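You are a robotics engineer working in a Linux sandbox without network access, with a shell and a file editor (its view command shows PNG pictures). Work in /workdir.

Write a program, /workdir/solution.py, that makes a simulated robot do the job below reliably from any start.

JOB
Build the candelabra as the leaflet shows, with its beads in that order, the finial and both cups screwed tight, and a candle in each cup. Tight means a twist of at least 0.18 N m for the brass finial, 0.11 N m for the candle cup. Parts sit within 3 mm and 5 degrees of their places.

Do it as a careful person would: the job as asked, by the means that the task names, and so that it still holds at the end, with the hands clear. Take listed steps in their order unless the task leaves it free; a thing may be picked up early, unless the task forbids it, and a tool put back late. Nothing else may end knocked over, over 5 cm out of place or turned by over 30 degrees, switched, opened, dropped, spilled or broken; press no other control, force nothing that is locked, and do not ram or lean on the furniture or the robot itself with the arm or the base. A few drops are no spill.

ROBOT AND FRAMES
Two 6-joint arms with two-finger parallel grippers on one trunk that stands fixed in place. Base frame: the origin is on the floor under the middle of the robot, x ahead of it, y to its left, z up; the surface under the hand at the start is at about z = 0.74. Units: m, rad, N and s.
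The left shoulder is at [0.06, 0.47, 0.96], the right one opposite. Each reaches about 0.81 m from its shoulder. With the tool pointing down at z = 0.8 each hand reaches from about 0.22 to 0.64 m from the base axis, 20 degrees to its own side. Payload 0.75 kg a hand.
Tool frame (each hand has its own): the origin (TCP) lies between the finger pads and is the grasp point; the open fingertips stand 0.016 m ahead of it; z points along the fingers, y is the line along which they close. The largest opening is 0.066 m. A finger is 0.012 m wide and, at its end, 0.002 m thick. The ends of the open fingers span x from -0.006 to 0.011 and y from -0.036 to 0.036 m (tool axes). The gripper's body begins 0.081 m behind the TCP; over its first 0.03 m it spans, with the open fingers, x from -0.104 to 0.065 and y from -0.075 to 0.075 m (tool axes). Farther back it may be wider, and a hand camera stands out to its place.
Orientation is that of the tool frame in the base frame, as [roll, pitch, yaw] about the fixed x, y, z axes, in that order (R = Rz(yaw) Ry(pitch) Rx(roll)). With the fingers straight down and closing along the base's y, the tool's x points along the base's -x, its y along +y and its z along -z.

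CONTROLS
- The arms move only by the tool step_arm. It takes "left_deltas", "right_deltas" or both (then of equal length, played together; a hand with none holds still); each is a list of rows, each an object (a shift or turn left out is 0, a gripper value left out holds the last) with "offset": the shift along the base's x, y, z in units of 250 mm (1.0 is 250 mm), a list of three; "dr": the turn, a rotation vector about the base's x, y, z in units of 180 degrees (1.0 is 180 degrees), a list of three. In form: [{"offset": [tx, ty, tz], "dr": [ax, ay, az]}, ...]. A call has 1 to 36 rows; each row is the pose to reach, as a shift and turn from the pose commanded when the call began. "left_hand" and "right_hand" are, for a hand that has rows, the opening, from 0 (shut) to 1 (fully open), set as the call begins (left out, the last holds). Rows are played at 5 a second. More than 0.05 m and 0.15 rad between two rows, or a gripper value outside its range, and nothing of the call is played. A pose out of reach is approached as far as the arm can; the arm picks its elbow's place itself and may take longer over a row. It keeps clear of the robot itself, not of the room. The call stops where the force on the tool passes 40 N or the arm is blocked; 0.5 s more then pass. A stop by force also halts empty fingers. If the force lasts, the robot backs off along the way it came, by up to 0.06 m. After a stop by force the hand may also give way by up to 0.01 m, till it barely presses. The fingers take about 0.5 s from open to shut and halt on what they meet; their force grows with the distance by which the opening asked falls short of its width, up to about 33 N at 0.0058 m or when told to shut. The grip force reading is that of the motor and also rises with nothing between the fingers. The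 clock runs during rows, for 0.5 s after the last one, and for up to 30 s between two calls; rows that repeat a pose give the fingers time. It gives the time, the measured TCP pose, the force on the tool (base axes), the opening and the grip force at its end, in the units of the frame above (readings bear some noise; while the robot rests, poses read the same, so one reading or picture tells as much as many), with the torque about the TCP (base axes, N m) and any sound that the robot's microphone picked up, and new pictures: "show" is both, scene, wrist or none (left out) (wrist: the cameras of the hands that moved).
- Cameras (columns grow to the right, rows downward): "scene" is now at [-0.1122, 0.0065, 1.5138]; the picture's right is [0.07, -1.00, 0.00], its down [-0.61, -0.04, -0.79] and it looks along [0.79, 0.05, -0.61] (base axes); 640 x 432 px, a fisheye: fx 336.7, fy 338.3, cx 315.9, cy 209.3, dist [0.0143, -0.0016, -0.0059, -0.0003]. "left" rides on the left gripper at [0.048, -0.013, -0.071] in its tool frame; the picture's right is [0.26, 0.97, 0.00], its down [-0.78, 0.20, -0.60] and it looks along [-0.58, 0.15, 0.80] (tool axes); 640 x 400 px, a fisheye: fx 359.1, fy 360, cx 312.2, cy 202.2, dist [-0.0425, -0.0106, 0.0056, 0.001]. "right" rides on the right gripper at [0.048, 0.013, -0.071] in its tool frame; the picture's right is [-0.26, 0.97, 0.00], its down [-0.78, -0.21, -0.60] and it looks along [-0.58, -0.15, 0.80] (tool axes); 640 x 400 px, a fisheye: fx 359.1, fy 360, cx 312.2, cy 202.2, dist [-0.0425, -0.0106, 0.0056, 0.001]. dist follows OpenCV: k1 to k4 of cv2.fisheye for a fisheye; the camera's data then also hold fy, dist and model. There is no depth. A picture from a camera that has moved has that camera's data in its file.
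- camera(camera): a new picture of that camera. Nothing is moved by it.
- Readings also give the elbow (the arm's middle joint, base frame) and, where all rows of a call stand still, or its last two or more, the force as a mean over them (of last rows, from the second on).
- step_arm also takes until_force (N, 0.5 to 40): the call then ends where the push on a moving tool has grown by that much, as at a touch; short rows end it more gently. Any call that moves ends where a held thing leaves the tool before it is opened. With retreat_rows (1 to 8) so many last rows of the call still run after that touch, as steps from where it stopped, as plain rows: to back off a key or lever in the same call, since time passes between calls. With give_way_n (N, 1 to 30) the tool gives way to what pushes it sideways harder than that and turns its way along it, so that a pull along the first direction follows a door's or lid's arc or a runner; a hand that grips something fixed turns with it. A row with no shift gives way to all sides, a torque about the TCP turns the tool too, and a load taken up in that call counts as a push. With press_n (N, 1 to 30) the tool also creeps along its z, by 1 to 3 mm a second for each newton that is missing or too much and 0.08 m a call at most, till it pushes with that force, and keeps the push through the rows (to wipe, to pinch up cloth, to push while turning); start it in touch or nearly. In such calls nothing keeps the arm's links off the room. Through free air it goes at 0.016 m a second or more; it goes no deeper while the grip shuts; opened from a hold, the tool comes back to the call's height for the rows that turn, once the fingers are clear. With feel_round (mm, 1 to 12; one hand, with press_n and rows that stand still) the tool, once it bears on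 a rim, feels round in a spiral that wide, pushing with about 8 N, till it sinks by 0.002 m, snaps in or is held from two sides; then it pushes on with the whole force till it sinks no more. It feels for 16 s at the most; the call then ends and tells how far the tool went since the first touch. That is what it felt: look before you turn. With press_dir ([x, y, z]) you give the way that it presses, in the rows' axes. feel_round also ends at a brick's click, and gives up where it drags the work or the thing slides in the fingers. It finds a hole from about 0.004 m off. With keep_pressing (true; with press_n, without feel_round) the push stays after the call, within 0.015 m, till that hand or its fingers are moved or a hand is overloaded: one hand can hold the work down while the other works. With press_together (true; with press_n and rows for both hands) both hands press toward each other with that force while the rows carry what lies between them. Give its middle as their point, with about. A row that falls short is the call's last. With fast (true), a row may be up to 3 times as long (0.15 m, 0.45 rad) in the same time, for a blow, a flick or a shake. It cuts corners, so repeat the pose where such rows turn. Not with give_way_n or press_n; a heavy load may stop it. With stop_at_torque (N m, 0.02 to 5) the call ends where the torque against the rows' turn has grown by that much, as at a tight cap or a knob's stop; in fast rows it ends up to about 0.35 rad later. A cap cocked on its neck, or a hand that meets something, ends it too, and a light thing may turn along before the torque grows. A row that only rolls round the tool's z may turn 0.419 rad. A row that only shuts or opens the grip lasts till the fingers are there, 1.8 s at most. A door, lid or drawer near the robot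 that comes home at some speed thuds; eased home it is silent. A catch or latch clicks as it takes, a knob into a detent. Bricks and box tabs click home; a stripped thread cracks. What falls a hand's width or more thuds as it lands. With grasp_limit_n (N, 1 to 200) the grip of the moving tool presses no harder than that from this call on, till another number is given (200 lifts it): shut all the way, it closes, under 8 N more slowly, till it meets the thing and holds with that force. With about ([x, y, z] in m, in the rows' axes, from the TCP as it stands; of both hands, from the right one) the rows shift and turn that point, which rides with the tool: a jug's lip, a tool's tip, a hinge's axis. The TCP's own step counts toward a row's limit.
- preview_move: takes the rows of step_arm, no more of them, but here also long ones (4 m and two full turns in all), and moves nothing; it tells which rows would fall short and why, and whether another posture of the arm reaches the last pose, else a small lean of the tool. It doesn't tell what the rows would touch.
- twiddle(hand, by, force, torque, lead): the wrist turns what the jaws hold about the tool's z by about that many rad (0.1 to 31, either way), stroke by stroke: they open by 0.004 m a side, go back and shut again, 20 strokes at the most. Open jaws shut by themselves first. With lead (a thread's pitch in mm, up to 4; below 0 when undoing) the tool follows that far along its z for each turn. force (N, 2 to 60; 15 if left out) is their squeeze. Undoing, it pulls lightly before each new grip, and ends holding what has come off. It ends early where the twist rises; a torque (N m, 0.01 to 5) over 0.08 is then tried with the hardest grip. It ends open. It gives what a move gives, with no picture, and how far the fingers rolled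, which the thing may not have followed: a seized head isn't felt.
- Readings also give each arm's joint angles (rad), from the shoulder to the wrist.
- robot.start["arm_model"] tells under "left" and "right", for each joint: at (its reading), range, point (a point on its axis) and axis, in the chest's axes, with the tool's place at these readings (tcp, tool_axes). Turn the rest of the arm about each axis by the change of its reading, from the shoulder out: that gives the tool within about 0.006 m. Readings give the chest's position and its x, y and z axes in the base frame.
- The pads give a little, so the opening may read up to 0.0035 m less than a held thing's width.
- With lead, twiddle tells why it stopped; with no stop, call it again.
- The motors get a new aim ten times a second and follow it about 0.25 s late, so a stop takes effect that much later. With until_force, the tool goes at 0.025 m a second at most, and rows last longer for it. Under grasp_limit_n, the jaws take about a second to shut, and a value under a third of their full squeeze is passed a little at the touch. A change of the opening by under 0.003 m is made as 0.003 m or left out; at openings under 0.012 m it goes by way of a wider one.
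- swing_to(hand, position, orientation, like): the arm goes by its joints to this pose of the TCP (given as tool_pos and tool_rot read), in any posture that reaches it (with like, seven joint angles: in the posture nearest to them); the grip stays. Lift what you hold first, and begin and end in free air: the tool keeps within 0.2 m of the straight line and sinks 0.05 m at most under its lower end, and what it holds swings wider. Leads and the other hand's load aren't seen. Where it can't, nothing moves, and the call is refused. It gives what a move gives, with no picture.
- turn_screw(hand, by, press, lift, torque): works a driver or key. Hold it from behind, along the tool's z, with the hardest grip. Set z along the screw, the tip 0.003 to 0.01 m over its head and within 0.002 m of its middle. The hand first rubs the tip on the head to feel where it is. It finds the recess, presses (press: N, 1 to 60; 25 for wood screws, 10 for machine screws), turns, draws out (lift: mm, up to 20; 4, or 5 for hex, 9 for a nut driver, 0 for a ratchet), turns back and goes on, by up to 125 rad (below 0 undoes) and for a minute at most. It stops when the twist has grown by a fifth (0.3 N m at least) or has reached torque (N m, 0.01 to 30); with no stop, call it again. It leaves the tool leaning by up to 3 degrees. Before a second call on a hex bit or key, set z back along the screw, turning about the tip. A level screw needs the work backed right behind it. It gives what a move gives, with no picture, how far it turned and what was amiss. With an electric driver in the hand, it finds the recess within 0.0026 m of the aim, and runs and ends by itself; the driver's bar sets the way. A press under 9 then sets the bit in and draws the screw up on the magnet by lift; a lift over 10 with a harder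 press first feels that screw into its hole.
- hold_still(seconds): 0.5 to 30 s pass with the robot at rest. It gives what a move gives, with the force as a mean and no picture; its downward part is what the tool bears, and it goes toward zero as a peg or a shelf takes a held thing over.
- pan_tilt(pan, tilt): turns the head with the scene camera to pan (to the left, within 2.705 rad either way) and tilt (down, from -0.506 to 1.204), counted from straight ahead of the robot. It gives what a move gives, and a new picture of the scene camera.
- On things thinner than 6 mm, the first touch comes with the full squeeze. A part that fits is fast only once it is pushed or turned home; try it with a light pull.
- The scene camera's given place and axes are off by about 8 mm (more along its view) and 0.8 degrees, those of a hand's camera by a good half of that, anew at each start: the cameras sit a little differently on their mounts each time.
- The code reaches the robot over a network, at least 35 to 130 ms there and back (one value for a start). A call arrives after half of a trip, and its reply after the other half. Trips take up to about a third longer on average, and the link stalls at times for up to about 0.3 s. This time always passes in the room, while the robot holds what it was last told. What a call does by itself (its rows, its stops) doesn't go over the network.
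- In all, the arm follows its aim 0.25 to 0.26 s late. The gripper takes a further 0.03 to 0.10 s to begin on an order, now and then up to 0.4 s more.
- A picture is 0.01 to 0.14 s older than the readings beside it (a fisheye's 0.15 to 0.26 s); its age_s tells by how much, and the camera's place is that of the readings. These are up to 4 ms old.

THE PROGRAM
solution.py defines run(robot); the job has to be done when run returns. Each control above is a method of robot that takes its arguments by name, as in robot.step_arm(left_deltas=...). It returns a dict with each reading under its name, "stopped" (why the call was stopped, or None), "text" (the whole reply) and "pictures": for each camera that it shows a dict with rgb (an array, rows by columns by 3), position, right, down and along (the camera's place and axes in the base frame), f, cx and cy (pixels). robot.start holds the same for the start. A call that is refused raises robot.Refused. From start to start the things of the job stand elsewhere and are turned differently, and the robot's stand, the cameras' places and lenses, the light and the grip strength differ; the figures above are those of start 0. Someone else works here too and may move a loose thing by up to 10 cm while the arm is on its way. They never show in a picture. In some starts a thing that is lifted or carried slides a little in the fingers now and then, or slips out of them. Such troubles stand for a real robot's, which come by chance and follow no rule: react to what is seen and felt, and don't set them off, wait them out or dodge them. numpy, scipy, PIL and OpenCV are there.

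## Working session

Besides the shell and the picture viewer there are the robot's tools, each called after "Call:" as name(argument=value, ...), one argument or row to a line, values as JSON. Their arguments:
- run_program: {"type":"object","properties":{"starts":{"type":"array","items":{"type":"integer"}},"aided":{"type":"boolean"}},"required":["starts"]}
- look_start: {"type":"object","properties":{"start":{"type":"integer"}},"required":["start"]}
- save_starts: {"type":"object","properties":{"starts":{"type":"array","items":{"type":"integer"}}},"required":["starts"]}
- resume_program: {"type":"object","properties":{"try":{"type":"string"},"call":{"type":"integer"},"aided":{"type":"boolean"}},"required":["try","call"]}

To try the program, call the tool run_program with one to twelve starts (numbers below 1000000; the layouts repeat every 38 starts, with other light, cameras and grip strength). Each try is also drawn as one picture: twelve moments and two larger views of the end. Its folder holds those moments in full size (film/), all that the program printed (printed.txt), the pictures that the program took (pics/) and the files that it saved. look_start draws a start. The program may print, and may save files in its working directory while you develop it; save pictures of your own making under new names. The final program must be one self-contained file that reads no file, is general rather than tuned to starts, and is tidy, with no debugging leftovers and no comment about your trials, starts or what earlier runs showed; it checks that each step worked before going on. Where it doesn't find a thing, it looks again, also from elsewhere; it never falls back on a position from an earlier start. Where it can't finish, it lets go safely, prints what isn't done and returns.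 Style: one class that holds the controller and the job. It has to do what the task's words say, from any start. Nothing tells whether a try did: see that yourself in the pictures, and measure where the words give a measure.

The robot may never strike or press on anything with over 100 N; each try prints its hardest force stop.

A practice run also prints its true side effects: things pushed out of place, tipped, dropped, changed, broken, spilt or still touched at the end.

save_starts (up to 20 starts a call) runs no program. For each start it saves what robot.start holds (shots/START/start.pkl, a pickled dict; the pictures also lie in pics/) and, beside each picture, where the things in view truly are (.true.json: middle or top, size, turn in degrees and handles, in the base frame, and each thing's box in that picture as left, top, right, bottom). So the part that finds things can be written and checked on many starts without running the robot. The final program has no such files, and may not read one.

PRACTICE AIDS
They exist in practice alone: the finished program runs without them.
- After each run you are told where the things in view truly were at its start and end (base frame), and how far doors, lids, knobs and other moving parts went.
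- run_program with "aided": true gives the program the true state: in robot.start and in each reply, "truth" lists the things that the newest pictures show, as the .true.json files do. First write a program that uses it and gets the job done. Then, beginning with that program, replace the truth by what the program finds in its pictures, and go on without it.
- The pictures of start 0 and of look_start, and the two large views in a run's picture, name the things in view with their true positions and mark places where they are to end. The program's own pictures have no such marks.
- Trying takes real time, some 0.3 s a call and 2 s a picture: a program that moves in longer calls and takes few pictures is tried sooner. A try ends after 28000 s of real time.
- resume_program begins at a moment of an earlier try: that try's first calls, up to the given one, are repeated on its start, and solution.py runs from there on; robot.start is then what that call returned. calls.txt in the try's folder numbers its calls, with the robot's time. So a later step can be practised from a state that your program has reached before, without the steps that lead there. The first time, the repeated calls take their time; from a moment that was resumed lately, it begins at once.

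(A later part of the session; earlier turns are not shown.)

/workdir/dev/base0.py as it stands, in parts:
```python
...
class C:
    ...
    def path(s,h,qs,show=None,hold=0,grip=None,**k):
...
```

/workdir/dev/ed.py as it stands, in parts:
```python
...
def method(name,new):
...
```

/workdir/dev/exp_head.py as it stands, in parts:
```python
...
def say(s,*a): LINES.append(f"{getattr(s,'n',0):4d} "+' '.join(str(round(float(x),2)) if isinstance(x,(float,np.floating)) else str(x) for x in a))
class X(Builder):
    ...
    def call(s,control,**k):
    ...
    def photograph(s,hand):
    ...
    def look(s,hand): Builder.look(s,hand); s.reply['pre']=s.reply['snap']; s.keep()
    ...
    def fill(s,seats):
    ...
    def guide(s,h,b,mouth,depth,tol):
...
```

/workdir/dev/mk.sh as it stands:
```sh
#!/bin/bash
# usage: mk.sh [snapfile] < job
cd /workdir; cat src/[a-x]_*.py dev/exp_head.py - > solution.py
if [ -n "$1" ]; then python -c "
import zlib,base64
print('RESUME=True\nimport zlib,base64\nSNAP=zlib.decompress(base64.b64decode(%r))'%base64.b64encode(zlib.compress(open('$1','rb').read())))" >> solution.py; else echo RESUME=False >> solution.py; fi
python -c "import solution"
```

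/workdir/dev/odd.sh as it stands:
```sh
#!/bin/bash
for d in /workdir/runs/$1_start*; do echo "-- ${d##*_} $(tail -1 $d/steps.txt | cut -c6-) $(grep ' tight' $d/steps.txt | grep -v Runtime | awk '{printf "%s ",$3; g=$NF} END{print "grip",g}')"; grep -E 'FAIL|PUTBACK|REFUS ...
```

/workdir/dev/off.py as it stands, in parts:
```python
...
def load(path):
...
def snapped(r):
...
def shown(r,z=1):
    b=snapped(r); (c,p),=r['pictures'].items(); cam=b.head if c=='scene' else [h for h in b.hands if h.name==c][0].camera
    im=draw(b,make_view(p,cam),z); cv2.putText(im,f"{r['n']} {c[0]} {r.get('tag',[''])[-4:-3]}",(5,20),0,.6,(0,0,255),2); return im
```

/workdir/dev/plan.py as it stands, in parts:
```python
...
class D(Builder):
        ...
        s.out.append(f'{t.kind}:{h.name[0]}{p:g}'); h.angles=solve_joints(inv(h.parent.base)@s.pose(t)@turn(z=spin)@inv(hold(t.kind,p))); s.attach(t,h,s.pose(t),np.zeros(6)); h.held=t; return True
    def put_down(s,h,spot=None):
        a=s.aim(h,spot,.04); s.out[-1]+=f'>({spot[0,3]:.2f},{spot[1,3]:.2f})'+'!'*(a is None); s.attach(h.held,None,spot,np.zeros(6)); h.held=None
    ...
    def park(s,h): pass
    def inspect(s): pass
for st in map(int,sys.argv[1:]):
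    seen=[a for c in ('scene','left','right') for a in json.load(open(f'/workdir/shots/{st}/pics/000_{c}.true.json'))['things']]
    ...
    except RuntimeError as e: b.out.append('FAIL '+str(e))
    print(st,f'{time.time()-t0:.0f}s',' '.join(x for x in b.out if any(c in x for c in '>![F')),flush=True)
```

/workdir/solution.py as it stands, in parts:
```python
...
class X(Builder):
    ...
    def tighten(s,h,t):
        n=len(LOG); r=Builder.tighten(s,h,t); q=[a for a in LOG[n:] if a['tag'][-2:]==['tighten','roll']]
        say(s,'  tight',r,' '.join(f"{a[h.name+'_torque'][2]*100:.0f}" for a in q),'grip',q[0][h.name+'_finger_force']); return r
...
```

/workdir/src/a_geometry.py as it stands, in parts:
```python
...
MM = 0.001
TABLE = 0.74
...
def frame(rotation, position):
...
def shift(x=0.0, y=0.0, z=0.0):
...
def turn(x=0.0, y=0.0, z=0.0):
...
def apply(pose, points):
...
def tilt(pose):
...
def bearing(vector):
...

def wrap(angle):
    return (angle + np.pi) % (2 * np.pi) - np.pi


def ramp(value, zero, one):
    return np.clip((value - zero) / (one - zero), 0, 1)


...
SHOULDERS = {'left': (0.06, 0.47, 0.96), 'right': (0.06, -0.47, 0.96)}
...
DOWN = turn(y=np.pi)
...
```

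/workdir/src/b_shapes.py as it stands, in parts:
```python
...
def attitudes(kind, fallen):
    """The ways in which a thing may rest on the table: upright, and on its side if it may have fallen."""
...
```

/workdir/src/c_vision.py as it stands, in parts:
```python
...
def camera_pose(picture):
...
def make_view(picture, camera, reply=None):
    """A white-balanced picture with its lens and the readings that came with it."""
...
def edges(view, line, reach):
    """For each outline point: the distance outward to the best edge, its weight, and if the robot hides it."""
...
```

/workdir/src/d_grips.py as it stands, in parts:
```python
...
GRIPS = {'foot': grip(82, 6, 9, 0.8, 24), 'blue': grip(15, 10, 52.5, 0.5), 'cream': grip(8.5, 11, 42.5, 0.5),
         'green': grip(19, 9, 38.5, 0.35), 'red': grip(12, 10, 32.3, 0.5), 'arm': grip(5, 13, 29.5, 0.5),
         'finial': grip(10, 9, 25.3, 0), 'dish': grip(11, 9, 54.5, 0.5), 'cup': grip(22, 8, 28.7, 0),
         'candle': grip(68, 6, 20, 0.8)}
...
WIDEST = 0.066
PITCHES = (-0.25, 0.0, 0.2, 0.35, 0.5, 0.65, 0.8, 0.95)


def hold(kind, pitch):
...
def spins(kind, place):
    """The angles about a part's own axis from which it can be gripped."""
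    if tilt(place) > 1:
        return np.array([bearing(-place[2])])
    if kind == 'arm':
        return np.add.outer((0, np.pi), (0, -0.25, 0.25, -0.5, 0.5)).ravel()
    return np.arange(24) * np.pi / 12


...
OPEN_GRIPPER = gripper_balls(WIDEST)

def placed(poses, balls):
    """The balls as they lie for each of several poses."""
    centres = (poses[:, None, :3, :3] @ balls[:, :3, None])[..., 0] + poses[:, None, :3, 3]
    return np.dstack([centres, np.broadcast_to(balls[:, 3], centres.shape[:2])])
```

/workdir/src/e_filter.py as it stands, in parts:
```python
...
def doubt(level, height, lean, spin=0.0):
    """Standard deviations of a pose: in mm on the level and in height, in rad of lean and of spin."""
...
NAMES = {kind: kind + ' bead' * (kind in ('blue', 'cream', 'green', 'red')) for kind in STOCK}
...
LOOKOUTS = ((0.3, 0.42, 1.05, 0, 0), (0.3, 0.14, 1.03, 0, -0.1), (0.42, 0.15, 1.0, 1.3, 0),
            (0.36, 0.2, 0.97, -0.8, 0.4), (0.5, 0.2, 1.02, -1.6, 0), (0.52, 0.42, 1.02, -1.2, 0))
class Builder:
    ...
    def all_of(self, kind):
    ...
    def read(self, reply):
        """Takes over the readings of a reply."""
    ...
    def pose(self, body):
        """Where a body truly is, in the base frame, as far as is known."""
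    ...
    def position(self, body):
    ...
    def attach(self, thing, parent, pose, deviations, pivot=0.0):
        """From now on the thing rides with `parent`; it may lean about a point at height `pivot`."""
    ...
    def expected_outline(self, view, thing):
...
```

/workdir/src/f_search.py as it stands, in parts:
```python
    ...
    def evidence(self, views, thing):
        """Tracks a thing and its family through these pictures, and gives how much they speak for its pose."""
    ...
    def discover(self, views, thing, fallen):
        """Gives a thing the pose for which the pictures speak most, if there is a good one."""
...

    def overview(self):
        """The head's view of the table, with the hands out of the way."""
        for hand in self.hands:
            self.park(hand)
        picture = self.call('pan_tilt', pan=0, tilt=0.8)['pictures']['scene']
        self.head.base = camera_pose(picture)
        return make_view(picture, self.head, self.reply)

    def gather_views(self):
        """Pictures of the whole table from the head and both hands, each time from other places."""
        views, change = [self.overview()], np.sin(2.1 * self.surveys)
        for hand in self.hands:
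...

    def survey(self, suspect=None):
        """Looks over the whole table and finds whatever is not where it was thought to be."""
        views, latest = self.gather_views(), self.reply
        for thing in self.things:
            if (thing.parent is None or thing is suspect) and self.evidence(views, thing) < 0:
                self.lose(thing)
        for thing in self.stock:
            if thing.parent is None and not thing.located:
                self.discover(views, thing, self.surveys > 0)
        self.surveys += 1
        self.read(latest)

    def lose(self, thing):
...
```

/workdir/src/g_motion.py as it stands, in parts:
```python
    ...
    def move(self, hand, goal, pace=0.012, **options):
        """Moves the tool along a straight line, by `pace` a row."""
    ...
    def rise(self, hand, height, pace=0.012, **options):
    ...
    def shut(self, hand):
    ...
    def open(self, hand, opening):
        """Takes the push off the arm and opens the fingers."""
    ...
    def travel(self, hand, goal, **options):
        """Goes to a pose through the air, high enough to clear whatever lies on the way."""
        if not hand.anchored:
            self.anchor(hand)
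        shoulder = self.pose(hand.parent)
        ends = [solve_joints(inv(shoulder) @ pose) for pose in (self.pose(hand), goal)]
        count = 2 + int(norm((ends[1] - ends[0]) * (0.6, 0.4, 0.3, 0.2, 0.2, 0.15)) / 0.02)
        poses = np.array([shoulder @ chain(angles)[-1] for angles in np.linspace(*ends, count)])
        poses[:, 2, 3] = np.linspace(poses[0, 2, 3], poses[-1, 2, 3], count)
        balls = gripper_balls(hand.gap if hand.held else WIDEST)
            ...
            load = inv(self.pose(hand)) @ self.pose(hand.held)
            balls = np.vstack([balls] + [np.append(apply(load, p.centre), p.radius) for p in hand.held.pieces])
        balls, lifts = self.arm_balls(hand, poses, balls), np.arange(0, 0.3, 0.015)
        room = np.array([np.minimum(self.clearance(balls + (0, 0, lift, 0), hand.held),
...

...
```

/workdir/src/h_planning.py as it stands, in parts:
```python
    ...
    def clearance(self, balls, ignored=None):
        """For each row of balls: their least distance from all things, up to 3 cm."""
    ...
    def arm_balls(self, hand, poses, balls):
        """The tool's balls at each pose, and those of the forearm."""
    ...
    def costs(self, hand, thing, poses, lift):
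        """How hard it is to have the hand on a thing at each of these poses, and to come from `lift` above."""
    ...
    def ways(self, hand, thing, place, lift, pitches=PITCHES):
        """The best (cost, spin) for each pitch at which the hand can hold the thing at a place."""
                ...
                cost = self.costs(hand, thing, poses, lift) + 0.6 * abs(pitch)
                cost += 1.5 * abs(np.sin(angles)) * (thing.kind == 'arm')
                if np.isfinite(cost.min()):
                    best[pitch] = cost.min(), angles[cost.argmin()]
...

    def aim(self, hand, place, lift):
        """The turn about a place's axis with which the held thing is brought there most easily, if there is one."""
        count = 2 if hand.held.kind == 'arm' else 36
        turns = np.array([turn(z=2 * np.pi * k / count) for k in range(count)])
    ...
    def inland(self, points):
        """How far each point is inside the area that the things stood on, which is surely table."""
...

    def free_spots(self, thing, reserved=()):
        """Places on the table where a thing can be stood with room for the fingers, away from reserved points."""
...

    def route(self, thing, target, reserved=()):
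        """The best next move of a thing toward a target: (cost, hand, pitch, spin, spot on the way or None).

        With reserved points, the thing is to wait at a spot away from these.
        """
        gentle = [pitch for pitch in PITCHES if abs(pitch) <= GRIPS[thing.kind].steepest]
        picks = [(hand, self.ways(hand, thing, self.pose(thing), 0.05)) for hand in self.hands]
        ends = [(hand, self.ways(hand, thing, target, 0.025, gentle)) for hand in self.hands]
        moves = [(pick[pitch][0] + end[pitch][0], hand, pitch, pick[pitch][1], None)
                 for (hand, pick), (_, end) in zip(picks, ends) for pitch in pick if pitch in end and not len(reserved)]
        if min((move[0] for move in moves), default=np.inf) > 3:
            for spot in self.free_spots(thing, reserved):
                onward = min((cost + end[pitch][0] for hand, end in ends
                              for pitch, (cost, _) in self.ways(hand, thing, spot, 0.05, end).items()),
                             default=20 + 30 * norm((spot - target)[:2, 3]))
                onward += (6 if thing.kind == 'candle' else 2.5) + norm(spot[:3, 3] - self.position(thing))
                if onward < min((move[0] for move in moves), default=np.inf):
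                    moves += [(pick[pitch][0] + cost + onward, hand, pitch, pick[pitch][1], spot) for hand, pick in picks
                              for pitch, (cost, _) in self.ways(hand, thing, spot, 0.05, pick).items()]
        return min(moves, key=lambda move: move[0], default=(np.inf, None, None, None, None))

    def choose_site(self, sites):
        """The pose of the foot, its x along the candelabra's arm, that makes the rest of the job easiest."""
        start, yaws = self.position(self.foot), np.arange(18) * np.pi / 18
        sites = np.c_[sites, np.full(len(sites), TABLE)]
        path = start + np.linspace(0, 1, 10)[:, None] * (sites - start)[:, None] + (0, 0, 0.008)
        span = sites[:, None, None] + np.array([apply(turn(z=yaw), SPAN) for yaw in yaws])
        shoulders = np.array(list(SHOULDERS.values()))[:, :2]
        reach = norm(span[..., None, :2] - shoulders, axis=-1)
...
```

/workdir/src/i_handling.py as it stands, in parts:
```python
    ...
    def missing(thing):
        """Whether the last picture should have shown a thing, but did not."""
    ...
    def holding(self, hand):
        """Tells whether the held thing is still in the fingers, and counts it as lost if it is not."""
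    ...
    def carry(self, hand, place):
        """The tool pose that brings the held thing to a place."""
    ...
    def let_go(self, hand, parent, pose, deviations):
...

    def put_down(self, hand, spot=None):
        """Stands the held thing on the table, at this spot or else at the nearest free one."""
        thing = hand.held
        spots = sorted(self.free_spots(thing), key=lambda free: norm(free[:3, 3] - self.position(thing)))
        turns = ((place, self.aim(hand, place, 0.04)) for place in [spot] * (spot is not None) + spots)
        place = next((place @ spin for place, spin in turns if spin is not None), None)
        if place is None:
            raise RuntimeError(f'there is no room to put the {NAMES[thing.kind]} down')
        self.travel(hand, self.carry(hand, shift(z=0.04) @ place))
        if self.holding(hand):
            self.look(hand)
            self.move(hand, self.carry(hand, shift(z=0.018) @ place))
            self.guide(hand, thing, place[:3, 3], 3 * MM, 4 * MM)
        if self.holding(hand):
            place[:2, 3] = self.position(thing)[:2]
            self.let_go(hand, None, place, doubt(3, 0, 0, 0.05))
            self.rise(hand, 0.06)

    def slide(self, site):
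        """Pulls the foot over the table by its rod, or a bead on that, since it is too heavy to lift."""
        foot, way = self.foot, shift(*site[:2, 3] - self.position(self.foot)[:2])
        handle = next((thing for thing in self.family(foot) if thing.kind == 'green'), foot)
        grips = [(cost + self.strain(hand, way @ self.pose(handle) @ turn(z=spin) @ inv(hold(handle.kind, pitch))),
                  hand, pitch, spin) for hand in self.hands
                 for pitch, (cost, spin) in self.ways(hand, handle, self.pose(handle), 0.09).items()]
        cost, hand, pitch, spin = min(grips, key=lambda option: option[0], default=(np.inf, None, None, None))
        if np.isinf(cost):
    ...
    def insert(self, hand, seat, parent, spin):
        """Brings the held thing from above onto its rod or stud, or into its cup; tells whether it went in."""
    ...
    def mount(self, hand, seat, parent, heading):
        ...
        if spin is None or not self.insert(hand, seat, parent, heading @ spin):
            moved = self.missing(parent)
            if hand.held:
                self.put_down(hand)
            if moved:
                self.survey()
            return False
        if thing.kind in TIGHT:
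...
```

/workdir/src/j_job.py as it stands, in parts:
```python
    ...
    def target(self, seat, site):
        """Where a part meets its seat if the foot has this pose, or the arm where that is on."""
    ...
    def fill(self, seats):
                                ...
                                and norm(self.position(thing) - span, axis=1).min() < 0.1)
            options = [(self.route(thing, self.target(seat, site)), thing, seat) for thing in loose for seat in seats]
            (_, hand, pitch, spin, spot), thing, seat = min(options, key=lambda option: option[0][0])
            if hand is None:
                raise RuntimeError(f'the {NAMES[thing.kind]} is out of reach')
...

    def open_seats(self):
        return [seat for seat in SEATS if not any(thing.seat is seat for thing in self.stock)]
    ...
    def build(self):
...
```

```bash
cd /workdir; export OMP_NUM_THREADS=1; tail -7 runs/027_start1/steps.txt | head -3 | cut -c1-140; sed -i "s/a\['tag'\]\[-2:\]==\['tighten','roll'\]/True/" dev/exp_head.py; grep -v '^  File\|^    ' runs/027_start3/steps.txt | tail -12 | cut -c1-200; sed -n '/== finial/,$p' runs/027_start59/steps.txt | grep -v '^  File\|^    ' | cut -c1-200; dev/odd.sh 027 | grep -v -e '^--' -e Error | head -20
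```

```text
                    ~~~~~~~~~~~~^^^^^^^^^^^^^^^^^^^^^^^^^
  File "solution.py", line 1486, in tighten
    say(s,'  tight',r,' '.join(f"{a[h.name+'_torque'][2]*100:.0f}" for a in q),'grip',q[0][h.name+'_finger_force']); return r
 146   # ['stopped in row 7 (left hand): the arm was blocked; the commanded pose is now the measured one'] ['travel', 'follow', 'play']
 174 SURVEY None 80s missing ['cream'] [('foot', [475.0, 146.0, 740.0], 0), ('blue', [876.0, -509.0, 740.0], 0), ('cup', [465.0, 232.0, 740.0], 0), ('cup', [559.0, 150.0, 740.0], 0)]
 174 MOUNTFAIL blue found 0.79 False T(869,-506,740 y-12 t0) 
 191 pick cup left 0.0 [465.1 231.6 740. ] calls 17 gap 29.0 found 0.75 [-0.2  0.   7.3] [ 0.3 -0.2] roll -1.5
 203 put cup [430.8 270.  740. ]
 232 pick cup left 0.2 [559.1 150.2 740. ] calls 29 gap 28.8 found 0.78 [0.2 0.  7.5] [-11.   -0.4] roll 0.03
 246 put cup [582.7 269.5 740. ]
 273 slid [474.5 144.8 740. ] [320.  60. 740.] 80 [326.3  64.1 740. ] 0.77 T(319,67,740 y140 t0)
 273 Traceback (most recent call last):
RuntimeError: the blue bead is out of reach

 273 END real=428 cpu=69
 494 == finial t=575 real=543 cpu=29
 513 pick finial left 0.0 [436.8  83.3 740. ] calls 19 gap 25.0 found 0.71 [-1.5  0.2  9.1] [ 0.8 -0.5] roll 0.05
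 526 put finial [370.8  -0.4 740. ]
 543   # ['stopped in row 6 (right hand): the held thing left the tool; the commanded pose is now the measured one'] ['move', 'follow', 'play']
 544 PICKFAIL finial right 0.0 [370.8  -0.4 740. ] calls 18 gap 0.0 found 0.9 False roll -0.13
 573 SURVEY None 50s missing [] [('finial', [391.0, -8.0, 753.0], 90)]
 573 Traceback (most recent call last):
RuntimeError: the finial is out of reach

 573 END real=643 cpu=46
 143   # ['stopped in row 7 (left hand): the held thing left the tool; the commanded pose is now the measured one'] ['travel', 'follow', 'play']
 144 PUTBACK blue [ 5.7 -0.  25. ]
 146   # ['stopped in row 7 (left hand): the arm was blocked; the commanded pose is now the measured one'] ['travel', 'follow', 'play']
 174 SURVEY None 80s missing ['cream'] [('foot', [475.0, 146.0, 740.0], 0), ('blue', [876.0, -509.0, 740.0], 0), ('cup', [465.0, 232.0, 740.0], 0), ('cup', [559.0, 150.0, 740.0], 0)]
 174 MOUNTFAIL blue found 0.79 False T(869,-506,740 y-12 t0) 
 163   # ['heard: thud', 'stopped in row 8 (left hand): the held thing left the tool; the commanded pose is now the measured one'] ['travel', 'follow', 'play']
 164 MOUNTFAIL cream found 0.46 False T(202,333,784 y-116 t0) 
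 193 SURVEY None 38s missing [] [('cream', [290.0, 306.0, 740.0], 0)]
 543   # ['stopped in row 6 (right hand): the held thing left the tool; the commanded pose is now the measured one'] ['move', 'follow', 'play']
 544 PICKFAIL finial right 0.0 [370.8  -0.4 740. ] calls 18 gap 0.0 found 0.9 False roll -0.13
 573 SURVEY None 50s missing [] [('finial', [391.0, -8.0, 753.0], 90)]
  95 SURVEY foot 38s missing [] [('foot', [492.0, 205.0, 740.0], 0)]
```

```bash
cd /workdir; export OMP_NUM_THREADS=1; grep -B3 -m1 'left the tool' runs/027_start3/steps.txt | cut -c1-150; python dev/calls.py 027_start3 141 148 foot blue;  python dev/calls.py 027_start59 162 164 cream; python - <<'E'
exec(open('/workdir/dev/off.py').read())
L=pickle.load(open('runs/027_start3/log.pkl','rb'))
for n in(143,146): print(n,[ (np.array(r['offset'])*250).round().astype(int).tolist() for r in L[n]['call'][1]['left_deltas']][:14])
E
```

```text
  90 put finial [368.6 270.7 740. ]
 116 slid [480.9 -20.2 740. ] [320. -15. 740.] 90 [318.6 -13.8 740. ] 0.9 T(311,-12,740 y-109 t0)
 140 pick blue left 0.2 [393.6 184.7 740. ] calls 24 gap 51.9 found 0.69 [ 3.1  0.  10.3] [-10.   -0.4] roll -0.2
 143   # ['stopped in row 7 (left hand): the held thing left the tool; the commanded pose is now the measured one'] ['travel', 'follow', 'play']
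141 travel/send [327.2 -27.3 968.3] -0.01 [-6 10 -5] 0.0 g51.9/30  
142 photograph/send [327.2 -27.6 968.8] -0.01 [-6 10 -5] 0.02 g51.9/30  [([398, -36, 818], -108.0, 0), ([325, -34, 956], 108.0, 2)]
143 travel/send [414.7 -36.3 824.5] 0.03 [ 6 -8  6] -0.03 g4.0/30 STOP 
144 move/send [410.8 -30.2 844.7] 0.04 [  3  -3 -12] 0.02 g4.0/30  
145 travel/anchor [410.5 -30.1 842.8] 0.04 [ 3 -6 -4] -0.02 g4.0/30  
146 travel/send [491.1 134.4 833.4] 0.01 [ 1 -6 -2] 0.15 g0.0/24 STOP 
147 gather_views/overview [ 292.1 -554.8 1048.7] -0.02 [-1  1 -1] -0.01 g33.2/0  [([473, 142, 821], 140.0, 3), ([869, -506, 755], -12.0, 0)]
148 travel/anchor [490.  134.8 831. ] 0.02 [-2  1 -2] 0.04 g0.0/24  
162 photograph/send [208.5 333.1 802.8] 0.46 [-1  0 -7] 0.02 g42.1/29  [([202, 333, 792], -116.0, 0)]
163 travel/send [255.  271.9 880.7] -0.00 [-1  1  0] -0.02 g0.0/23 STOP 
164 move/send [255.5 272.8 929.3] 0.02 [ 0  0 -4] 0.0 g0.0/23  
143 [[32, -2, -7], [52, -3, -26], [57, 0, -62], [69, 1, -90], [87, 0, -109], [105, 5, -129], [102, 9, -167]]
146 [[22, 26, 15], [42, 54, 23], [59, 83, 30], [73, 113, 37], [85, 143, 45], [95, 175, 52], [101, 208, 60], [105, 241, 67], [106, 274, 75], [104, 307, 83], [100, 339, 90], [91, 372, 98], [80, 403, 106], [67, 432, 114]]
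```

```bash
cd /workdir; export OMP_NUM_THREADS=1; cat > /tmp/fm.py <<'E'
exec(open('/workdir/dev/off.py').read())
import collections
N=0; C=collections.Counter(); ex=[]
for f in sorted(glob.glob('/workdir/runs/02[67]_start*/log.pkl')):
    if f.split('/')[-2] in('027_start3',): continue
    for r in pickle.load(open(f,'rb')):
        if 'pre' not in r: continue
        b=snapped(r); N+=1
        bad=[t for t in b.things if t.parent is None and t.found is not None and t.found<.33]
        if bad:
            (c,p),=r['pictures'].items(); h=[h for h in b.hands if h.name==c][0]; v=make_view(p,h.camera)
            for t in bad:
                l=b.expected_outline(v,t)
                if l is None: continue
                e,w,hid=edges(v,l,3); sh=l.share*(1-hid.mean())
                C[t.kind,t.found<.1,sh>.5]+=1
                if t.found<.1 and sh>.4: ex.append((f.split('/')[-2][2:],r['n'],t.kind,round(float(sh),2)))
print(N,sorted((k[0],int(k[1]),int(k[2]),v) for k,v in C.items())); print(ex)
E
python /tmp/fm.py
```

```text
1534 [('block', 0, 0, 4), ('block', 1, 0, 26), ('block', 1, 1, 1), ('blue', 1, 0, 2), ('cream', 0, 0, 2), ('cream', 0, 1, 1), ('cream', 1, 0, 8), ('cup', 0, 0, 1), ('cup', 1, 0, 29), ('dish', 0, 0, 9), ('dish', 0, 1, 2), ('dish', 1, 0, 65), ('dish', 1, 1, 12), ('finial', 0, 0, 1), ('finial', 1, 0, 10), ('foot', 0, 0, 3), ('foot', 1, 0, 1), ('foot', 1, 1, 1), ('green', 0, 0, 2), ('green', 1, 0, 6), ('green', 1, 1, 1), ('leaflet', 0, 0, 2), ('leaflet', 1, 0, 7), ('leaflet', 1, 1, 2), ('red', 0, 0, 2), ('red', 1, 0, 7), ('red', 1, 1, 2), ('rest', 0, 0, 20), ('rest', 1, 0, 15), ('rest', 1, 1, 4)]
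[('6_start0', 655, 'dish', 0.51), ('6_start12', 99, 'dish', 0.54), ('6_start12', 106, 'cup', 0.45), ('6_start12', 507, 'dish', 0.58), ('6_start12', 531, 'dish', 0.42), ('6_start12', 546, 'dish', 0.44), ('6_start14', 44, 'cream', 0.49), ('6_start14', 248, 'finial', 0.41), ('6_start14', 869, 'leaflet', 0.59), ('6_start15', 808, 'rest', 0.55), ('6_start27', 33, 'green', 1.0), ('6_start27', 340, 'red', 0.51), ('6_start27', 385, 'red', 0.45), ('6_start27', 461, 'rest', 0.57), ('6_start27', 501, 'block', 0.55), ('6_start27', 589, 'block', 0.48), ('6_start27', 827, 'rest', 0.52), ('6_start31', 83, 'dish', 0.81), ('6_start31', 159, 'dish', 0.41), ('6_start31', 166, 'dish', 0.72), ('6_start31', 381, 'dish', 0.48), ('6_start31', 472, 'dish', 0.48), ('6_start34', 435, 'dish', 0.48), ('6_start7', 106, 'finial', 0.47), ('6_start9', 612, 'leaflet', 0.56), ('7_start10', 476, 'rest', 0.51), ('7_start2', 140, 'finial', 0.48), ('7_start2', 221, 'dish', 0.52), ('7_start59', 35, 'cream', 0.4), ('7_start59', 513, 'dish', 0.73), ('7_start6', 63, 'red', 0.54), ('7_start69', 66, 'foot', 0.71), ('7_start69', 97, 'dish', 0.42), ('7_start69', 115, 'dish', 0.6), ('7_start69', 476, 'dish', 0.43), ('7_start8', 49, 'dish', 0.61), ('7_start8', 209, 'dish', 0.41), ('7_start8', 221, 'dish', 0.58), ('7_start8', 294, 'dish', 0.64), ('7_start8', 379, 'dish', 0.44), ('7_start8', 460, 'dish', 0.64), ('7_start8', 471, 'dish', 0.49)]
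```

```bash
cd /workdir; export OMP_NUM_THREADS=1 OPENBLAS_NUM_THREADS=1; python - <<'E'
import sys; sys.path.insert(0,'dev'); from ed import *
sub("0.65, 0.8, 0.95)\n","0.65, 0.8, 0.95)\nLYING_PITCHES = [side * pitch for pitch in (0.72, 0.8, 0.88, 1.25, np.pi / 2) for side in (1, -1)]\n")
sub("return np.array([bearing(-place[2])])","return bearing(place[2]) + np.array([0, np.pi])")
method('free_spots','''
    def free_spots(self, thing, reserved=(), lying=False):
        """Poses on the table for a thing with room for the fingers, away from reserved points."""
        spots = np.array([shift(x, y) @ turn(z=step * np.pi / 4) @ attitude
                          for attitude in [shift(z=TABLE)] + attitudes(thing.kind, True)[-1:] * lying
                          for step in range(8 if tilt(attitude) > 1 else 4 if thing is self.arm else 1)
                          for x in np.arange(0.25, 0.6, 0.03) for y in np.arange(-0.42, 0.43, 0.03)])
        balls = placed(spots, bounding_balls(thing))
        apart = norm(balls[:, :, None, :2] - np.reshape(reserved, (-1, 3))[:, :2], axis=3).min((1, 2), initial=1)
        return spots[(self.clearance(balls, thing) > 0.022) & (apart > 0.115) & (self.inland(balls).min(1) > 0.02)]
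''')
sub('''def placed(poses''','''def bounding_balls(thing):
    return np.array([np.append(piece.centre, piece.radius) for piece in thing.pieces])


def placed(poses''')
method('route','''
    def route(self, thing, target, reserved=()):
        """The best next move of a thing toward a target: (cost, hand, pitch, spin, spot on the way or None).

        With reserved points, the thing is to wait at a spot away from these. A thing that has fallen over is
        stood up, or else first laid where that can be done.
        """
        place = self.pose(thing)
        lying, gentle = bool(tilt(place) > 1), [pitch for pitch in PITCHES if abs(pitch) <= GRIPS[thing.kind].steepest]
        picks = [(hand, self.ways(hand, thing, place, 0.05, LYING_PITCHES if lying else PITCHES)) for hand in self.hands]
        ends = [(hand, self.ways(hand, thing, target, 0.025, gentle)) for hand in self.hands]
        moves = [(np.inf, None, None, None, None)]
        moves += [(pick[pitch][0] + end[pitch][0], hand, pitch, pick[pitch][1], None)
                  for (hand, pick), (_, end) in zip(picks, ends) for pitch in pick if pitch in end and not len(reserved)]
        for spot in self.free_spots(thing, reserved, lying) if cheapest(moves)[0] > 3 else []:
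            if tilt(spot) > 1:
                rest = [np.inf] + [40 + cost for hand in self.hands
                                   for cost, _ in self.ways(hand, thing, spot, 0.05, [0.8]).values()]
            else:
                rest = [20 + 30 * norm((spot - target)[:2, 3])]
                rest += [cost + end[pitch][0] for hand, end in ends
                         for pitch, (cost, _) in self.ways(hand, thing, spot, 0.05, end).items()]
            onward = min(rest) + (6 if thing.kind == 'candle' else 2.5) + norm((spot - place)[:2, 3])
            if onward < cheapest(moves)[0]:
                moves += [(pick[pitch][0] + cost + onward, hand, pitch, pick[pitch][1], spot) for hand, pick in picks
                          for pitch, (cost, _) in self.ways(hand, thing, spot, 0.05, pick).items()]
        return cheapest(moves)
''')
sub('''def ramp(value''','''def cheapest(options):
    return min(options, key=lambda option: option[0])


def ramp(value''')
sub('''def wrap(angle):
    return (angle + np.pi) % (2 * np.pi) - np.pi


''','')
sub('''min(grips, key=lambda option: option[0], default=(np.inf, None, None, None))''','''cheapest(grips + [(np.inf, None, None, None)])''')
sub('''            options = [(self.route(thing, self.target(seat, site)), thing, seat) for thing in loose for seat in seats]
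            (_, hand, pitch, spin, spot), thing, seat = min(options, key=lambda option: option[0][0])
''','''            _, hand, pitch, spin, spot, thing, seat = cheapest(
                self.route(thing, self.target(seat, site)) + (thing, seat) for thing in loose for seat in seats)
''')
method('put_down','''
    def put_down(self, hand, spot=None):
        """Sets the held thing on the table, at this spot or else at the nearest free one."""
        thing, wanted = hand.held, [spot] * (spot is not None)
        for _ in range(3):
            spots = wanted + sorted(self.free_spots(thing), key=lambda free: norm(free[:3, 3] - self.position(thing)))
            place = next((free @ spin for free in spots if (spin := self.aim(hand, free, 0.045)) is not None), None)
            if place is None:
                break
            self.travel(hand, self.carry(hand, shift(z=0.045) @ place))
            if self.holding(hand):
                self.look(hand)
                self.move(hand, self.carry(hand, shift(z=0.04) @ place))
                self.guide(hand, thing, place[:3, 3], 3 * MM, 4 * MM)
            if not self.holding(hand):
                return
            if self.position(thing)[2] < place[2, 3] + 6 * MM:
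                place[:2, 3] = self.position(thing)[:2]
                self.let_go(hand, None, place, doubt(3, 0, 0, 0.05))
                self.rise(hand, 0.06)
                return
            wanted = []
            self.survey()
        raise RuntimeError(f'there is no room to put the {NAMES[thing.kind]} down')
''')
sub('''            moved = self.missing(parent)
            if hand.held:
                self.put_down(hand)
            if moved:
                self.survey()
''','''            if self.missing(parent):
                self.survey()
            if self.holding(hand):
                self.put_down(hand)
''')
method('overview','''
    def overview(self):
        """The head's view of the table. The hands leave it high up, since things may have been moved."""
        for hand in self.hands:
            if self.position(hand)[2] < 0.98:
                self.rise(hand, 1.0 - self.position(hand)[2], 0.025)
            self.park(hand)
        picture = self.call('pan_tilt', pan=0, tilt=0.8)['pictures']['scene']
        self.head.base = camera_pose(picture)
        return make_view(picture, self.head, self.reply)
''')
method('gather_views','''
    def close_views(self):
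        """Pictures of the whole table from both hands, each time from other places."""
        views, change = [], np.sin(2.1 * self.surveys)
        for hand in self.hands:
            side = np.sign(SHOULDERS[hand.name][1])
            for x, y, z, heading, pitch in LOOKOUTS:
                goal = (shift(x, side * (y + 0.05 * abs(change)), z) @ turn(z=side * heading + 0.5 * change)
                        @ turn(y=-pitch) @ DOWN)
                if not hand.held and self.clearance(self.arm_balls(hand, goal[None], OPEN_GRIPPER)) > 0.025:
                    self.travel(hand, goal, opening=WIDEST)
                    views.append(self.photograph(hand))
            self.park(hand)
        return views

    def search(self, views, things, suspect=None):
        """Checks those of the things that stand on the table, and the suspect, and finds those that are gone."""
        latest = self.reply
        for thing in things:
            if thing.located and (thing.parent is None or thing is suspect) and self.evidence(views, thing) < 0:
                self.lose(thing)
        for thing in things:
            if thing.parent is None and not thing.located:
                self.discover(views, thing, self.surveys > 0)
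        self.read(latest)
''')
method('survey','''
    def survey(self, suspect=None):
        """Looks over the whole table; the foot is sought first, so that the hands keep clear of what is on it."""
        views = [self.overview()]
        if self.surveys:
            self.search(views, [self.foot])
        self.search(views + self.close_views(), self.stock, suspect)
        self.surveys += 1
''')
sub('''            balls = np.vstack([balls] + [np.append(apply(load, p.centre), p.radius) for p in hand.held.pieces])
''','''            balls = np.vstack([balls, *placed(load[None], bounding_balls(hand.held))])
''')
E
grep -n "wrap(" src/*.py; cat > dev/lie.py <<'E'
exec(open('/workdir/dev/plan.py').read().split('for st in map')[0])
import re
rng=np.random.default_rng(int(sys.argv[1]))
J=[(d,int(m[1]),m[2]) for d in glob.glob('/workdir/runs/026_*') for m in re.finditer(r'(\d+) == (green|red|finial|cup|candle) ',open(d+'/steps.txt').read())]
for i in rng.permutation(len(J))[:int(sys.argv[2])]:
    d,n,k=J[i]; b=load(f'{d}/snap_{n}.pkl'); b.__class__=D; b.out=[]; b.bad_grips=[]; b.site=b.position(b.foot); t0=time.time()
    loose=[t for t in b.all_of(k) if t.parent is not b.arm]; t=loose[0]
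    for o in loose[1:]: o.kind='other'
    while 1:
        p=b.position(t)+(b.position(b.foot)-b.position(t))*rng.uniform(0,.5)+rng.normal(0,.03,3); P=shift(*p[:2])@turn(z=rng.uniform(0,6.3))@attitudes(k,True)[-1]
        if b.clearance(placed(P[None],bounding_balls(t)),t)>0 and p[0]>.22: break
    b.attach(t,None,P,np.zeros(6))
    try: b.fill([s for s in b.__dict__['open_seats'] if s.kind==k])
    except RuntimeError as e: b.out.append('FAIL '+str(e))
    print(f'{time.time()-t0:.0f}s',p[:2].round(2).tolist(),round(bearing(P[:3,2])*57.3),f'df{norm(p[:2]-b.site[:2]):.2f}',k,re.sub(r'\w+:|\([^)]*\)|\[[^\]]*\]','',' '.join(b.out)),flush=True)
E
(timeout 500 python dev/lie.py 1 12 > /tmp/p0 2>&1 & timeout 500 python dev/lie.py 2 12 > /tmp/p1 2>&1; wait); cat /tmp/p0 /tmp/p1 | cut -c1-150
```

```text
6s [0.47, -0.06] -176 df0.28 candle l0.8
23s [0.31, 0.07] -113 df0.14 red l-1.5708> l-0.72> r0.2
3s [0.44, 0.13] 29 df0.09 cup FAIL the cup is out of reach
14s [0.28, 0.08] 99 df0.16 green l-1.5708> l0.8> r0.2
5s [0.28, -0.19] 102 df0.32 cup r0.88> l0
12s [0.37, 0.02] 9 df0.10 green l1.5708> l0.8> l0
7s [0.5, -0.29] -122 df0.26 candle r1.25> r0.2
13s [0.4, 0.18] 23 df0.08 red l-0.72> l0
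12s [0.29, 0.19] -110 df0.16 green l1.25> l0.8> l0
19s [0.33, -0.18] 152 df0.21 cup r1.5708> l-0.8> l0
9s [0.56, -0.23] 123 df0.24 candle FAIL the candle is out of reach
12s [0.34, -0.19] 133 df0.31 candle r1.25> l0.2
18s [0.5, 0.1] 36 df0.16 cup l1.5708> l0.8> l0
9s [0.46, -0.16] -59 df0.24 red FAIL the red bead is out of reach
11s [0.41, 0.02] 7 df0.11 green l1.5708> l0.8> l0
34s [0.41, -0.14] -136 df0.20 candle r-1.5708> r0.8
21s [0.43, 0.21] -137 df0.13 red l-1.5708> l0.8> l0
16s [0.33, 0.38] -160 df0.22 red l1.5708> l0.8> l0
14s [0.31, 0.12] 5 df0.19 red l-0.72> r0.2
10s [0.37, 0.11] -6 df0.13 finial l0.88> l0
10s [0.59, -0.01] 159 df0.28 candle l-0.88> l0
10s [0.28, -0.17] -13 df0.21 cup r-0.88>! r0
6s [0.31, -0.24] 23 df0.26 cup r0.8> l0
6s [0.45, -0.05] 31 df0.23 candle FAIL the candle is out of reach
```

```bash
cd /workdir; export OMP_NUM_THREADS=1 OPENBLAS_NUM_THREADS=1; python - <<'E'
import sys; sys.path.insert(0,'dev'); from ed import *
sub("return bearing(place[2]) + np.array([0, np.pi])","return bearing(place[2]) + np.add.outer((0, np.pi), (0, -0.35, 0.35)).ravel()")
sub("count = 2 if hand.held.kind == 'arm' else 36","count = 2 if hand.held.kind == 'arm' else 48")
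sub("                cost += 1.5 * abs(np.sin(angles)) * (thing.kind == 'arm')\n","                cost += abs(np.sin(angles - angles[0])) * (1.5 if thing.kind == 'arm' else 6 * (tilt(place) > 1))\n")
E
dev/mk.sh <<'E'
def job(s,robot):
    todo={'green','red','finial','cup','candle'}; rng=np.random.default_rng(int(abs(robot.start['left_tool_pos'][0])*1e4))
    def pick(self,h,t,p,spin):
        ok=plain(self,h,t,p,spin)
        if ok and t.kind in todo and self.open_seats()[0].kind==t.kind:
            todo.remove(t.kind); G=self.pose(h); C=[shift(*G[:2,3],.80+.04*(t.kind=='candle'))@turn(np.cos(a)*.9,np.sin(a)*.9,0)@frame(G[:3,:3],(0,0,0)) for a in rng.uniform(0,6.3,30)]
            c=self.costs(h,t,np.array(C),.02)
            if np.isfinite(c.min()): self.travel(h,C[c.argmin()])
            self.open(h,.066); self.shut(h); say(self,'DROP FAIL',t.kind,c.min()); return self.holding(h)
        return ok
    plain=X.pick; X.pick=pick
    s.build()
E
```

```text
(no output)
```

Call:
run_program(
  starts=[3,59,22,16],
  aided=true,
)

```text
start 3: the program ran to its end; ended at 2208 s after 1664 calls; force stops 0; side effects: none; picture: runs/028_start3/film.png
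truly, at the start (base frame, m): candelabra foot middle [0.473, -0.018, 0.818], turned -92.0 degrees; blue clay bead middle [0.387, 0.187, 0.755], turned 137.0 degrees; cream clay bead middle [0.328, 0.094, 0.748], turned -117.0 degrees; green clay bead middle [0.304, 0.194, 0.759], turned -41.0 degrees; candelabra arm middle [0.483, 0.403, 0.75], turned -171.0 degrees; red clay bead middle [0.278, 0.29, 0.752], turned 68.0 degrees; drip dish middle [0.402, -0.194, 0.746], turned -8.0 degrees; beeswax candle middle [0.49, -0.16, 0.795], turned -72.0 degrees; drip dish middle [0.324, -0.285, 0.746], turned 15.0 degrees; beeswax candle middle [0.511, -0.227, 0.795], turned -72.0 degrees; brass finial middle [0.254, 0.036, 0.756], turned -77.0 degrees; candle cup middle [0.329, -0.06, 0.757], turned 152.0 degrees; candle cup middle [0.522, 0.145, 0.757], turned -138.0 degrees; candle block middle [0.501, -0.194, 0.753], turned -72.0 degrees
truly, at the end (base frame, m): candelabra foot middle [0.313, -0.027, 0.818], turned -127.0 degrees; blue clay bead middle [0.313, -0.027, 0.783], turned 87.0 degrees; cream clay bead middle [0.313, -0.026, 0.806], turned -157.0 degrees; green clay bead middle [0.312, -0.027, 0.833], turned -179.0 degrees; candelabra arm middle [0.313, -0.026, 0.862], turned 53.0 degrees; red clay bead middle [0.313, -0.026, 0.872], turned -95.0 degrees; drip dish middle [0.262, -0.094, 0.866], turned 28.0 degrees; beeswax candle middle [0.261, -0.094, 0.928], turned -39.0 degrees; drip dish middle [0.364, 0.042, 0.866], turned -121.0 degrees; beeswax candle middle [0.364, 0.041, 0.928], turned -44.0 degrees; brass finial middle [0.313, -0.027, 0.899], turned -107.0 degrees; candle cup middle [0.364, 0.041, 0.881], turned 100.0 degrees; candle cup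 middle [0.261, -0.094, 0.881], turned 134.0 degrees

start 59: the program ran to its end; ended at 0 s after 0 calls; force stops 0; side effects: none; picture: runs/028_start59/film.png
truly, at the start (base frame, m): candelabra foot middle [0.258, -0.044, 0.818], turned -133.0 degrees; blue clay bead middle [0.292, 0.309, 0.755], turned 6.0 degrees; cream clay bead middle [0.203, 0.332, 0.748], turned -115.0 degrees; green clay bead middle [0.226, 0.2, 0.759], turned 43.0 degrees; candelabra arm middle [0.504, 0.159, 0.76], turned -102.0 degrees; red clay bead middle [0.314, 0.139, 0.752], turned -96.0 degrees; drip dish middle [0.449, -0.03, 0.746], turned 87.0 degrees; beeswax candle middle [0.526, -0.203, 0.795], turned -63.0 degrees; drip dish middle [0.409, -0.165, 0.746], turned -103.0 degrees; beeswax candle middle [0.558, -0.265, 0.795], turned -63.0 degrees; brass finial middle [0.436, 0.081, 0.756], turned 143.0 degrees; candle cup middle [0.48, -0.114, 0.757], turned -110.0 degrees; candle cup middle [0.334, -0.381, 0.757], turned 74.0 degrees; candle block middle [0.542, -0.234, 0.753], turned -63.0 degrees; arm rest middle [0.495, 0.253, 0.747], turned -82.0 degrees; leaflet middle [0.678, 0.074, 0.873], turned -96.0 degrees
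truly, at the end (base frame, m): candelabra foot middle [0.258, -0.044, 0.818], turned -133.0 degrees; blue clay bead middle [0.292, 0.309, 0.755], turned 6.0 degrees; cream clay bead middle [0.203, 0.332, 0.748], turned -115.0 degrees; green clay bead middle [0.226, 0.2, 0.759], turned 43.0 degrees; candelabra arm middle [0.504, 0.159, 0.76], turned -102.0 degrees; red clay bead middle [0.314, 0.139, 0.752], turned -96.0 degrees; drip dish middle [0.449, -0.03, 0.746], turned 87.0 degrees; beeswax candle middle [0.526, -0.203, 0.795], turned -63.0 degrees; drip dish middle [0.409, -0.165, 0.746], turned -103.0 degrees; beeswax candle middle [0.558, -0.265, 0.795], turned -63.0 degrees; brass finial middle [0.436, 0.081, 0.756], turned 143.0 degrees; candle cup middle [0.48, -0.114, 0.757], turned -110.0 degrees; candle cup middle [0.334, -0.381, 0.757], turned 74.0 degrees; candle block middle [0.542, -0.234, 0.753], turned -63.0 degrees; arm rest middle [0.495, 0.253, 0.747], turned -82.0 degrees; leaflet middle [0.678, 0.074, 0.873], turned -96.0 degrees
^^^^^
AttributeError: 'types.SimpleNamespace' object has no attribute 'command'

start 22: the program ran to its end; ended at 1279 s after 1056 calls; force stops 0; side effects: none; picture: runs/028_start22/film.png
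truly, at the start (base frame, m): candelabra foot middle [0.428, 0.142, 0.818], turned -88.0 degrees; blue clay bead middle [0.468, 0.013, 0.755], turned -52.0 degrees; cream clay bead middle [0.329, 0.331, 0.748], turned -37.0 degrees; green clay bead middle [0.54, 0.183, 0.759], turned -21.0 degrees; candelabra arm middle [0.399, 0.533, 0.75], turned 23.0 degrees; red clay bead middle [0.25, 0.381, 0.752], turned 152.0 degrees; drip dish middle [0.287, 0.23, 0.746], turned -118.0 degrees; beeswax candle middle [0.437, -0.102, 0.795], turned -130.0 degrees; drip dish middle [0.368, -0.007, 0.746], turned 7.0 degrees; beeswax candle middle [0.392, -0.156, 0.795], turned -130.0 degrees; brass finial middle [0.246, -0.078, 0.756], turned 37.0 degrees; candle cup middle [0.427, 0.253, 0.757], turned 49.0 degrees; candle cup middle [0.3, 0.028, 0.757], turned 6.0 degrees; arm rest middle [0.495, 0.39, 0.747], turned -90.0 degrees; candle block middle [0.415, -0.129, 0.753], turned -130.0 degrees; leaflet middle [0.719, 0.117, 0.873], turned -83.0 degrees
truly, at the end (base frame, m): candelabra foot middle [0.338, 0.171, 0.818], turned -48.0 degrees; blue clay bead middle [0.338, 0.171, 0.783], turned -39.0 degrees; cream clay bead middle [0.337, 0.171, 0.806], turned -61.0 degrees; green clay bead middle [0.339, 0.171, 0.833], turned -37.0 degrees; candelabra arm middle [0.338, 0.171, 0.862], turned 22.0 degrees; red clay bead middle [0.338, 0.171, 0.872], turned -158.0 degrees; drip dish middle [0.25, 0.313, 0.746], turned -114.0 degrees; beeswax candle middle [0.437, -0.102, 0.795], turned -130.0 degrees; drip dish middle [0.368, -0.007, 0.746], turned 7.0 degrees; beeswax candle middle [0.392, -0.156, 0.795], turned -130.0 degrees; brass finial middle [0.369, 0.077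, 0.752], turned -89.0 degrees; candle cup middle [0.55, 0.222, 0.757], turned 47.0 degrees; candle cup middle [0.3, 0.028, 0.757], turned 6.0 degrees; candle block middle [0.415, -0.129, 0.753], turned -130.0 degrees; leaflet middle [0.719, 0.117, 0.873], turned -83.0 degrees; arm rest middle [0.495, 0.39, 0.747], turned -90.0 degrees
{NAMES[seats[0].kind]} does not go on')
RuntimeError: the finial does not go on

start 16: the program ran to its end; ended at 2296 s after 1622 calls; force stops 0; side effects: none; picture: runs/028_start16/film.png
truly, at the start (base frame, m): candelabra foot middle [0.449, 0.152, 0.818], turned 92.0 degrees; blue clay bead middle [0.431, 0.031, 0.755], turned -122.0 degrees; cream clay bead middle [0.411, 0.35, 0.748], turned 83.0 degrees; green clay bead middle [0.312, 0.21, 0.759], turned -13.0 degrees; candelabra arm middle [0.339, 0.473, 0.75], turned -149.0 degrees; red clay bead middle [0.232, 0.182, 0.752], turned 112.0 degrees; drip dish middle [0.467, -0.295, 0.746], turned 156.0 degrees; beeswax candle middle [0.539, -0.127, 0.795], turned -96.0 degrees; drip dish middle [0.315, -0.238, 0.746], turned -48.0 degrees; beeswax candle middle [0.532, -0.197, 0.795], turned -96.0 degrees; brass finial middle [0.256, -0.069, 0.756], turned 42.0 degrees; candle cup middle [0.316, -0.051, 0.757], turned 152.0 degrees; candle cup middle [0.342, -0.113, 0.757], turned -29.0 degrees; candle block middle [0.536, -0.162, 0.753], turned -96.0 degrees
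truly, at the end (base frame, m): candelabra foot middle [0.335, 0.116, 0.818], turned 90.0 degrees; blue clay bead middle [0.335, 0.116, 0.783], turned -120.0 degrees; cream clay bead middle [0.335, 0.115, 0.806], turned 46.0 degrees; green clay bead middle [0.336, 0.115, 0.833], turned 147.0 degrees; candelabra arm middle [0.335, 0.115, 0.862], turned -175.0 degrees; red clay bead middle [0.335, 0.115, 0.872], turned 56.0 degrees; drip dish middle [0.251, 0.108, 0.866], turned 130.0 degrees; beeswax candle middle [0.751, -0.065, 0.751], turned 20.0 degrees; drip dish middle [0.419, 0.123, 0.866], turned 25.0 degrees; beeswax candle middle [0.249, 0.108, 0.928], turned -94.0 degrees; brass finial middle [0.335, 0.116, 0.899], turned 149.0 degrees; candle cup middle [0.419, 0.123, 0.881], turned 161.0 degrees; candle cup middle [0.25, 0.108, 0.881], turned -33.0 degrees; arm rest middle [0.495, 0.34, 0.747], turned -90.0 degrees; leaflet middle [0.642, 0.185, 0.873], turned -89.0 degrees
 {NAMES[thing.kind]} is out of reach')
RuntimeError: the candle is out of reach
```

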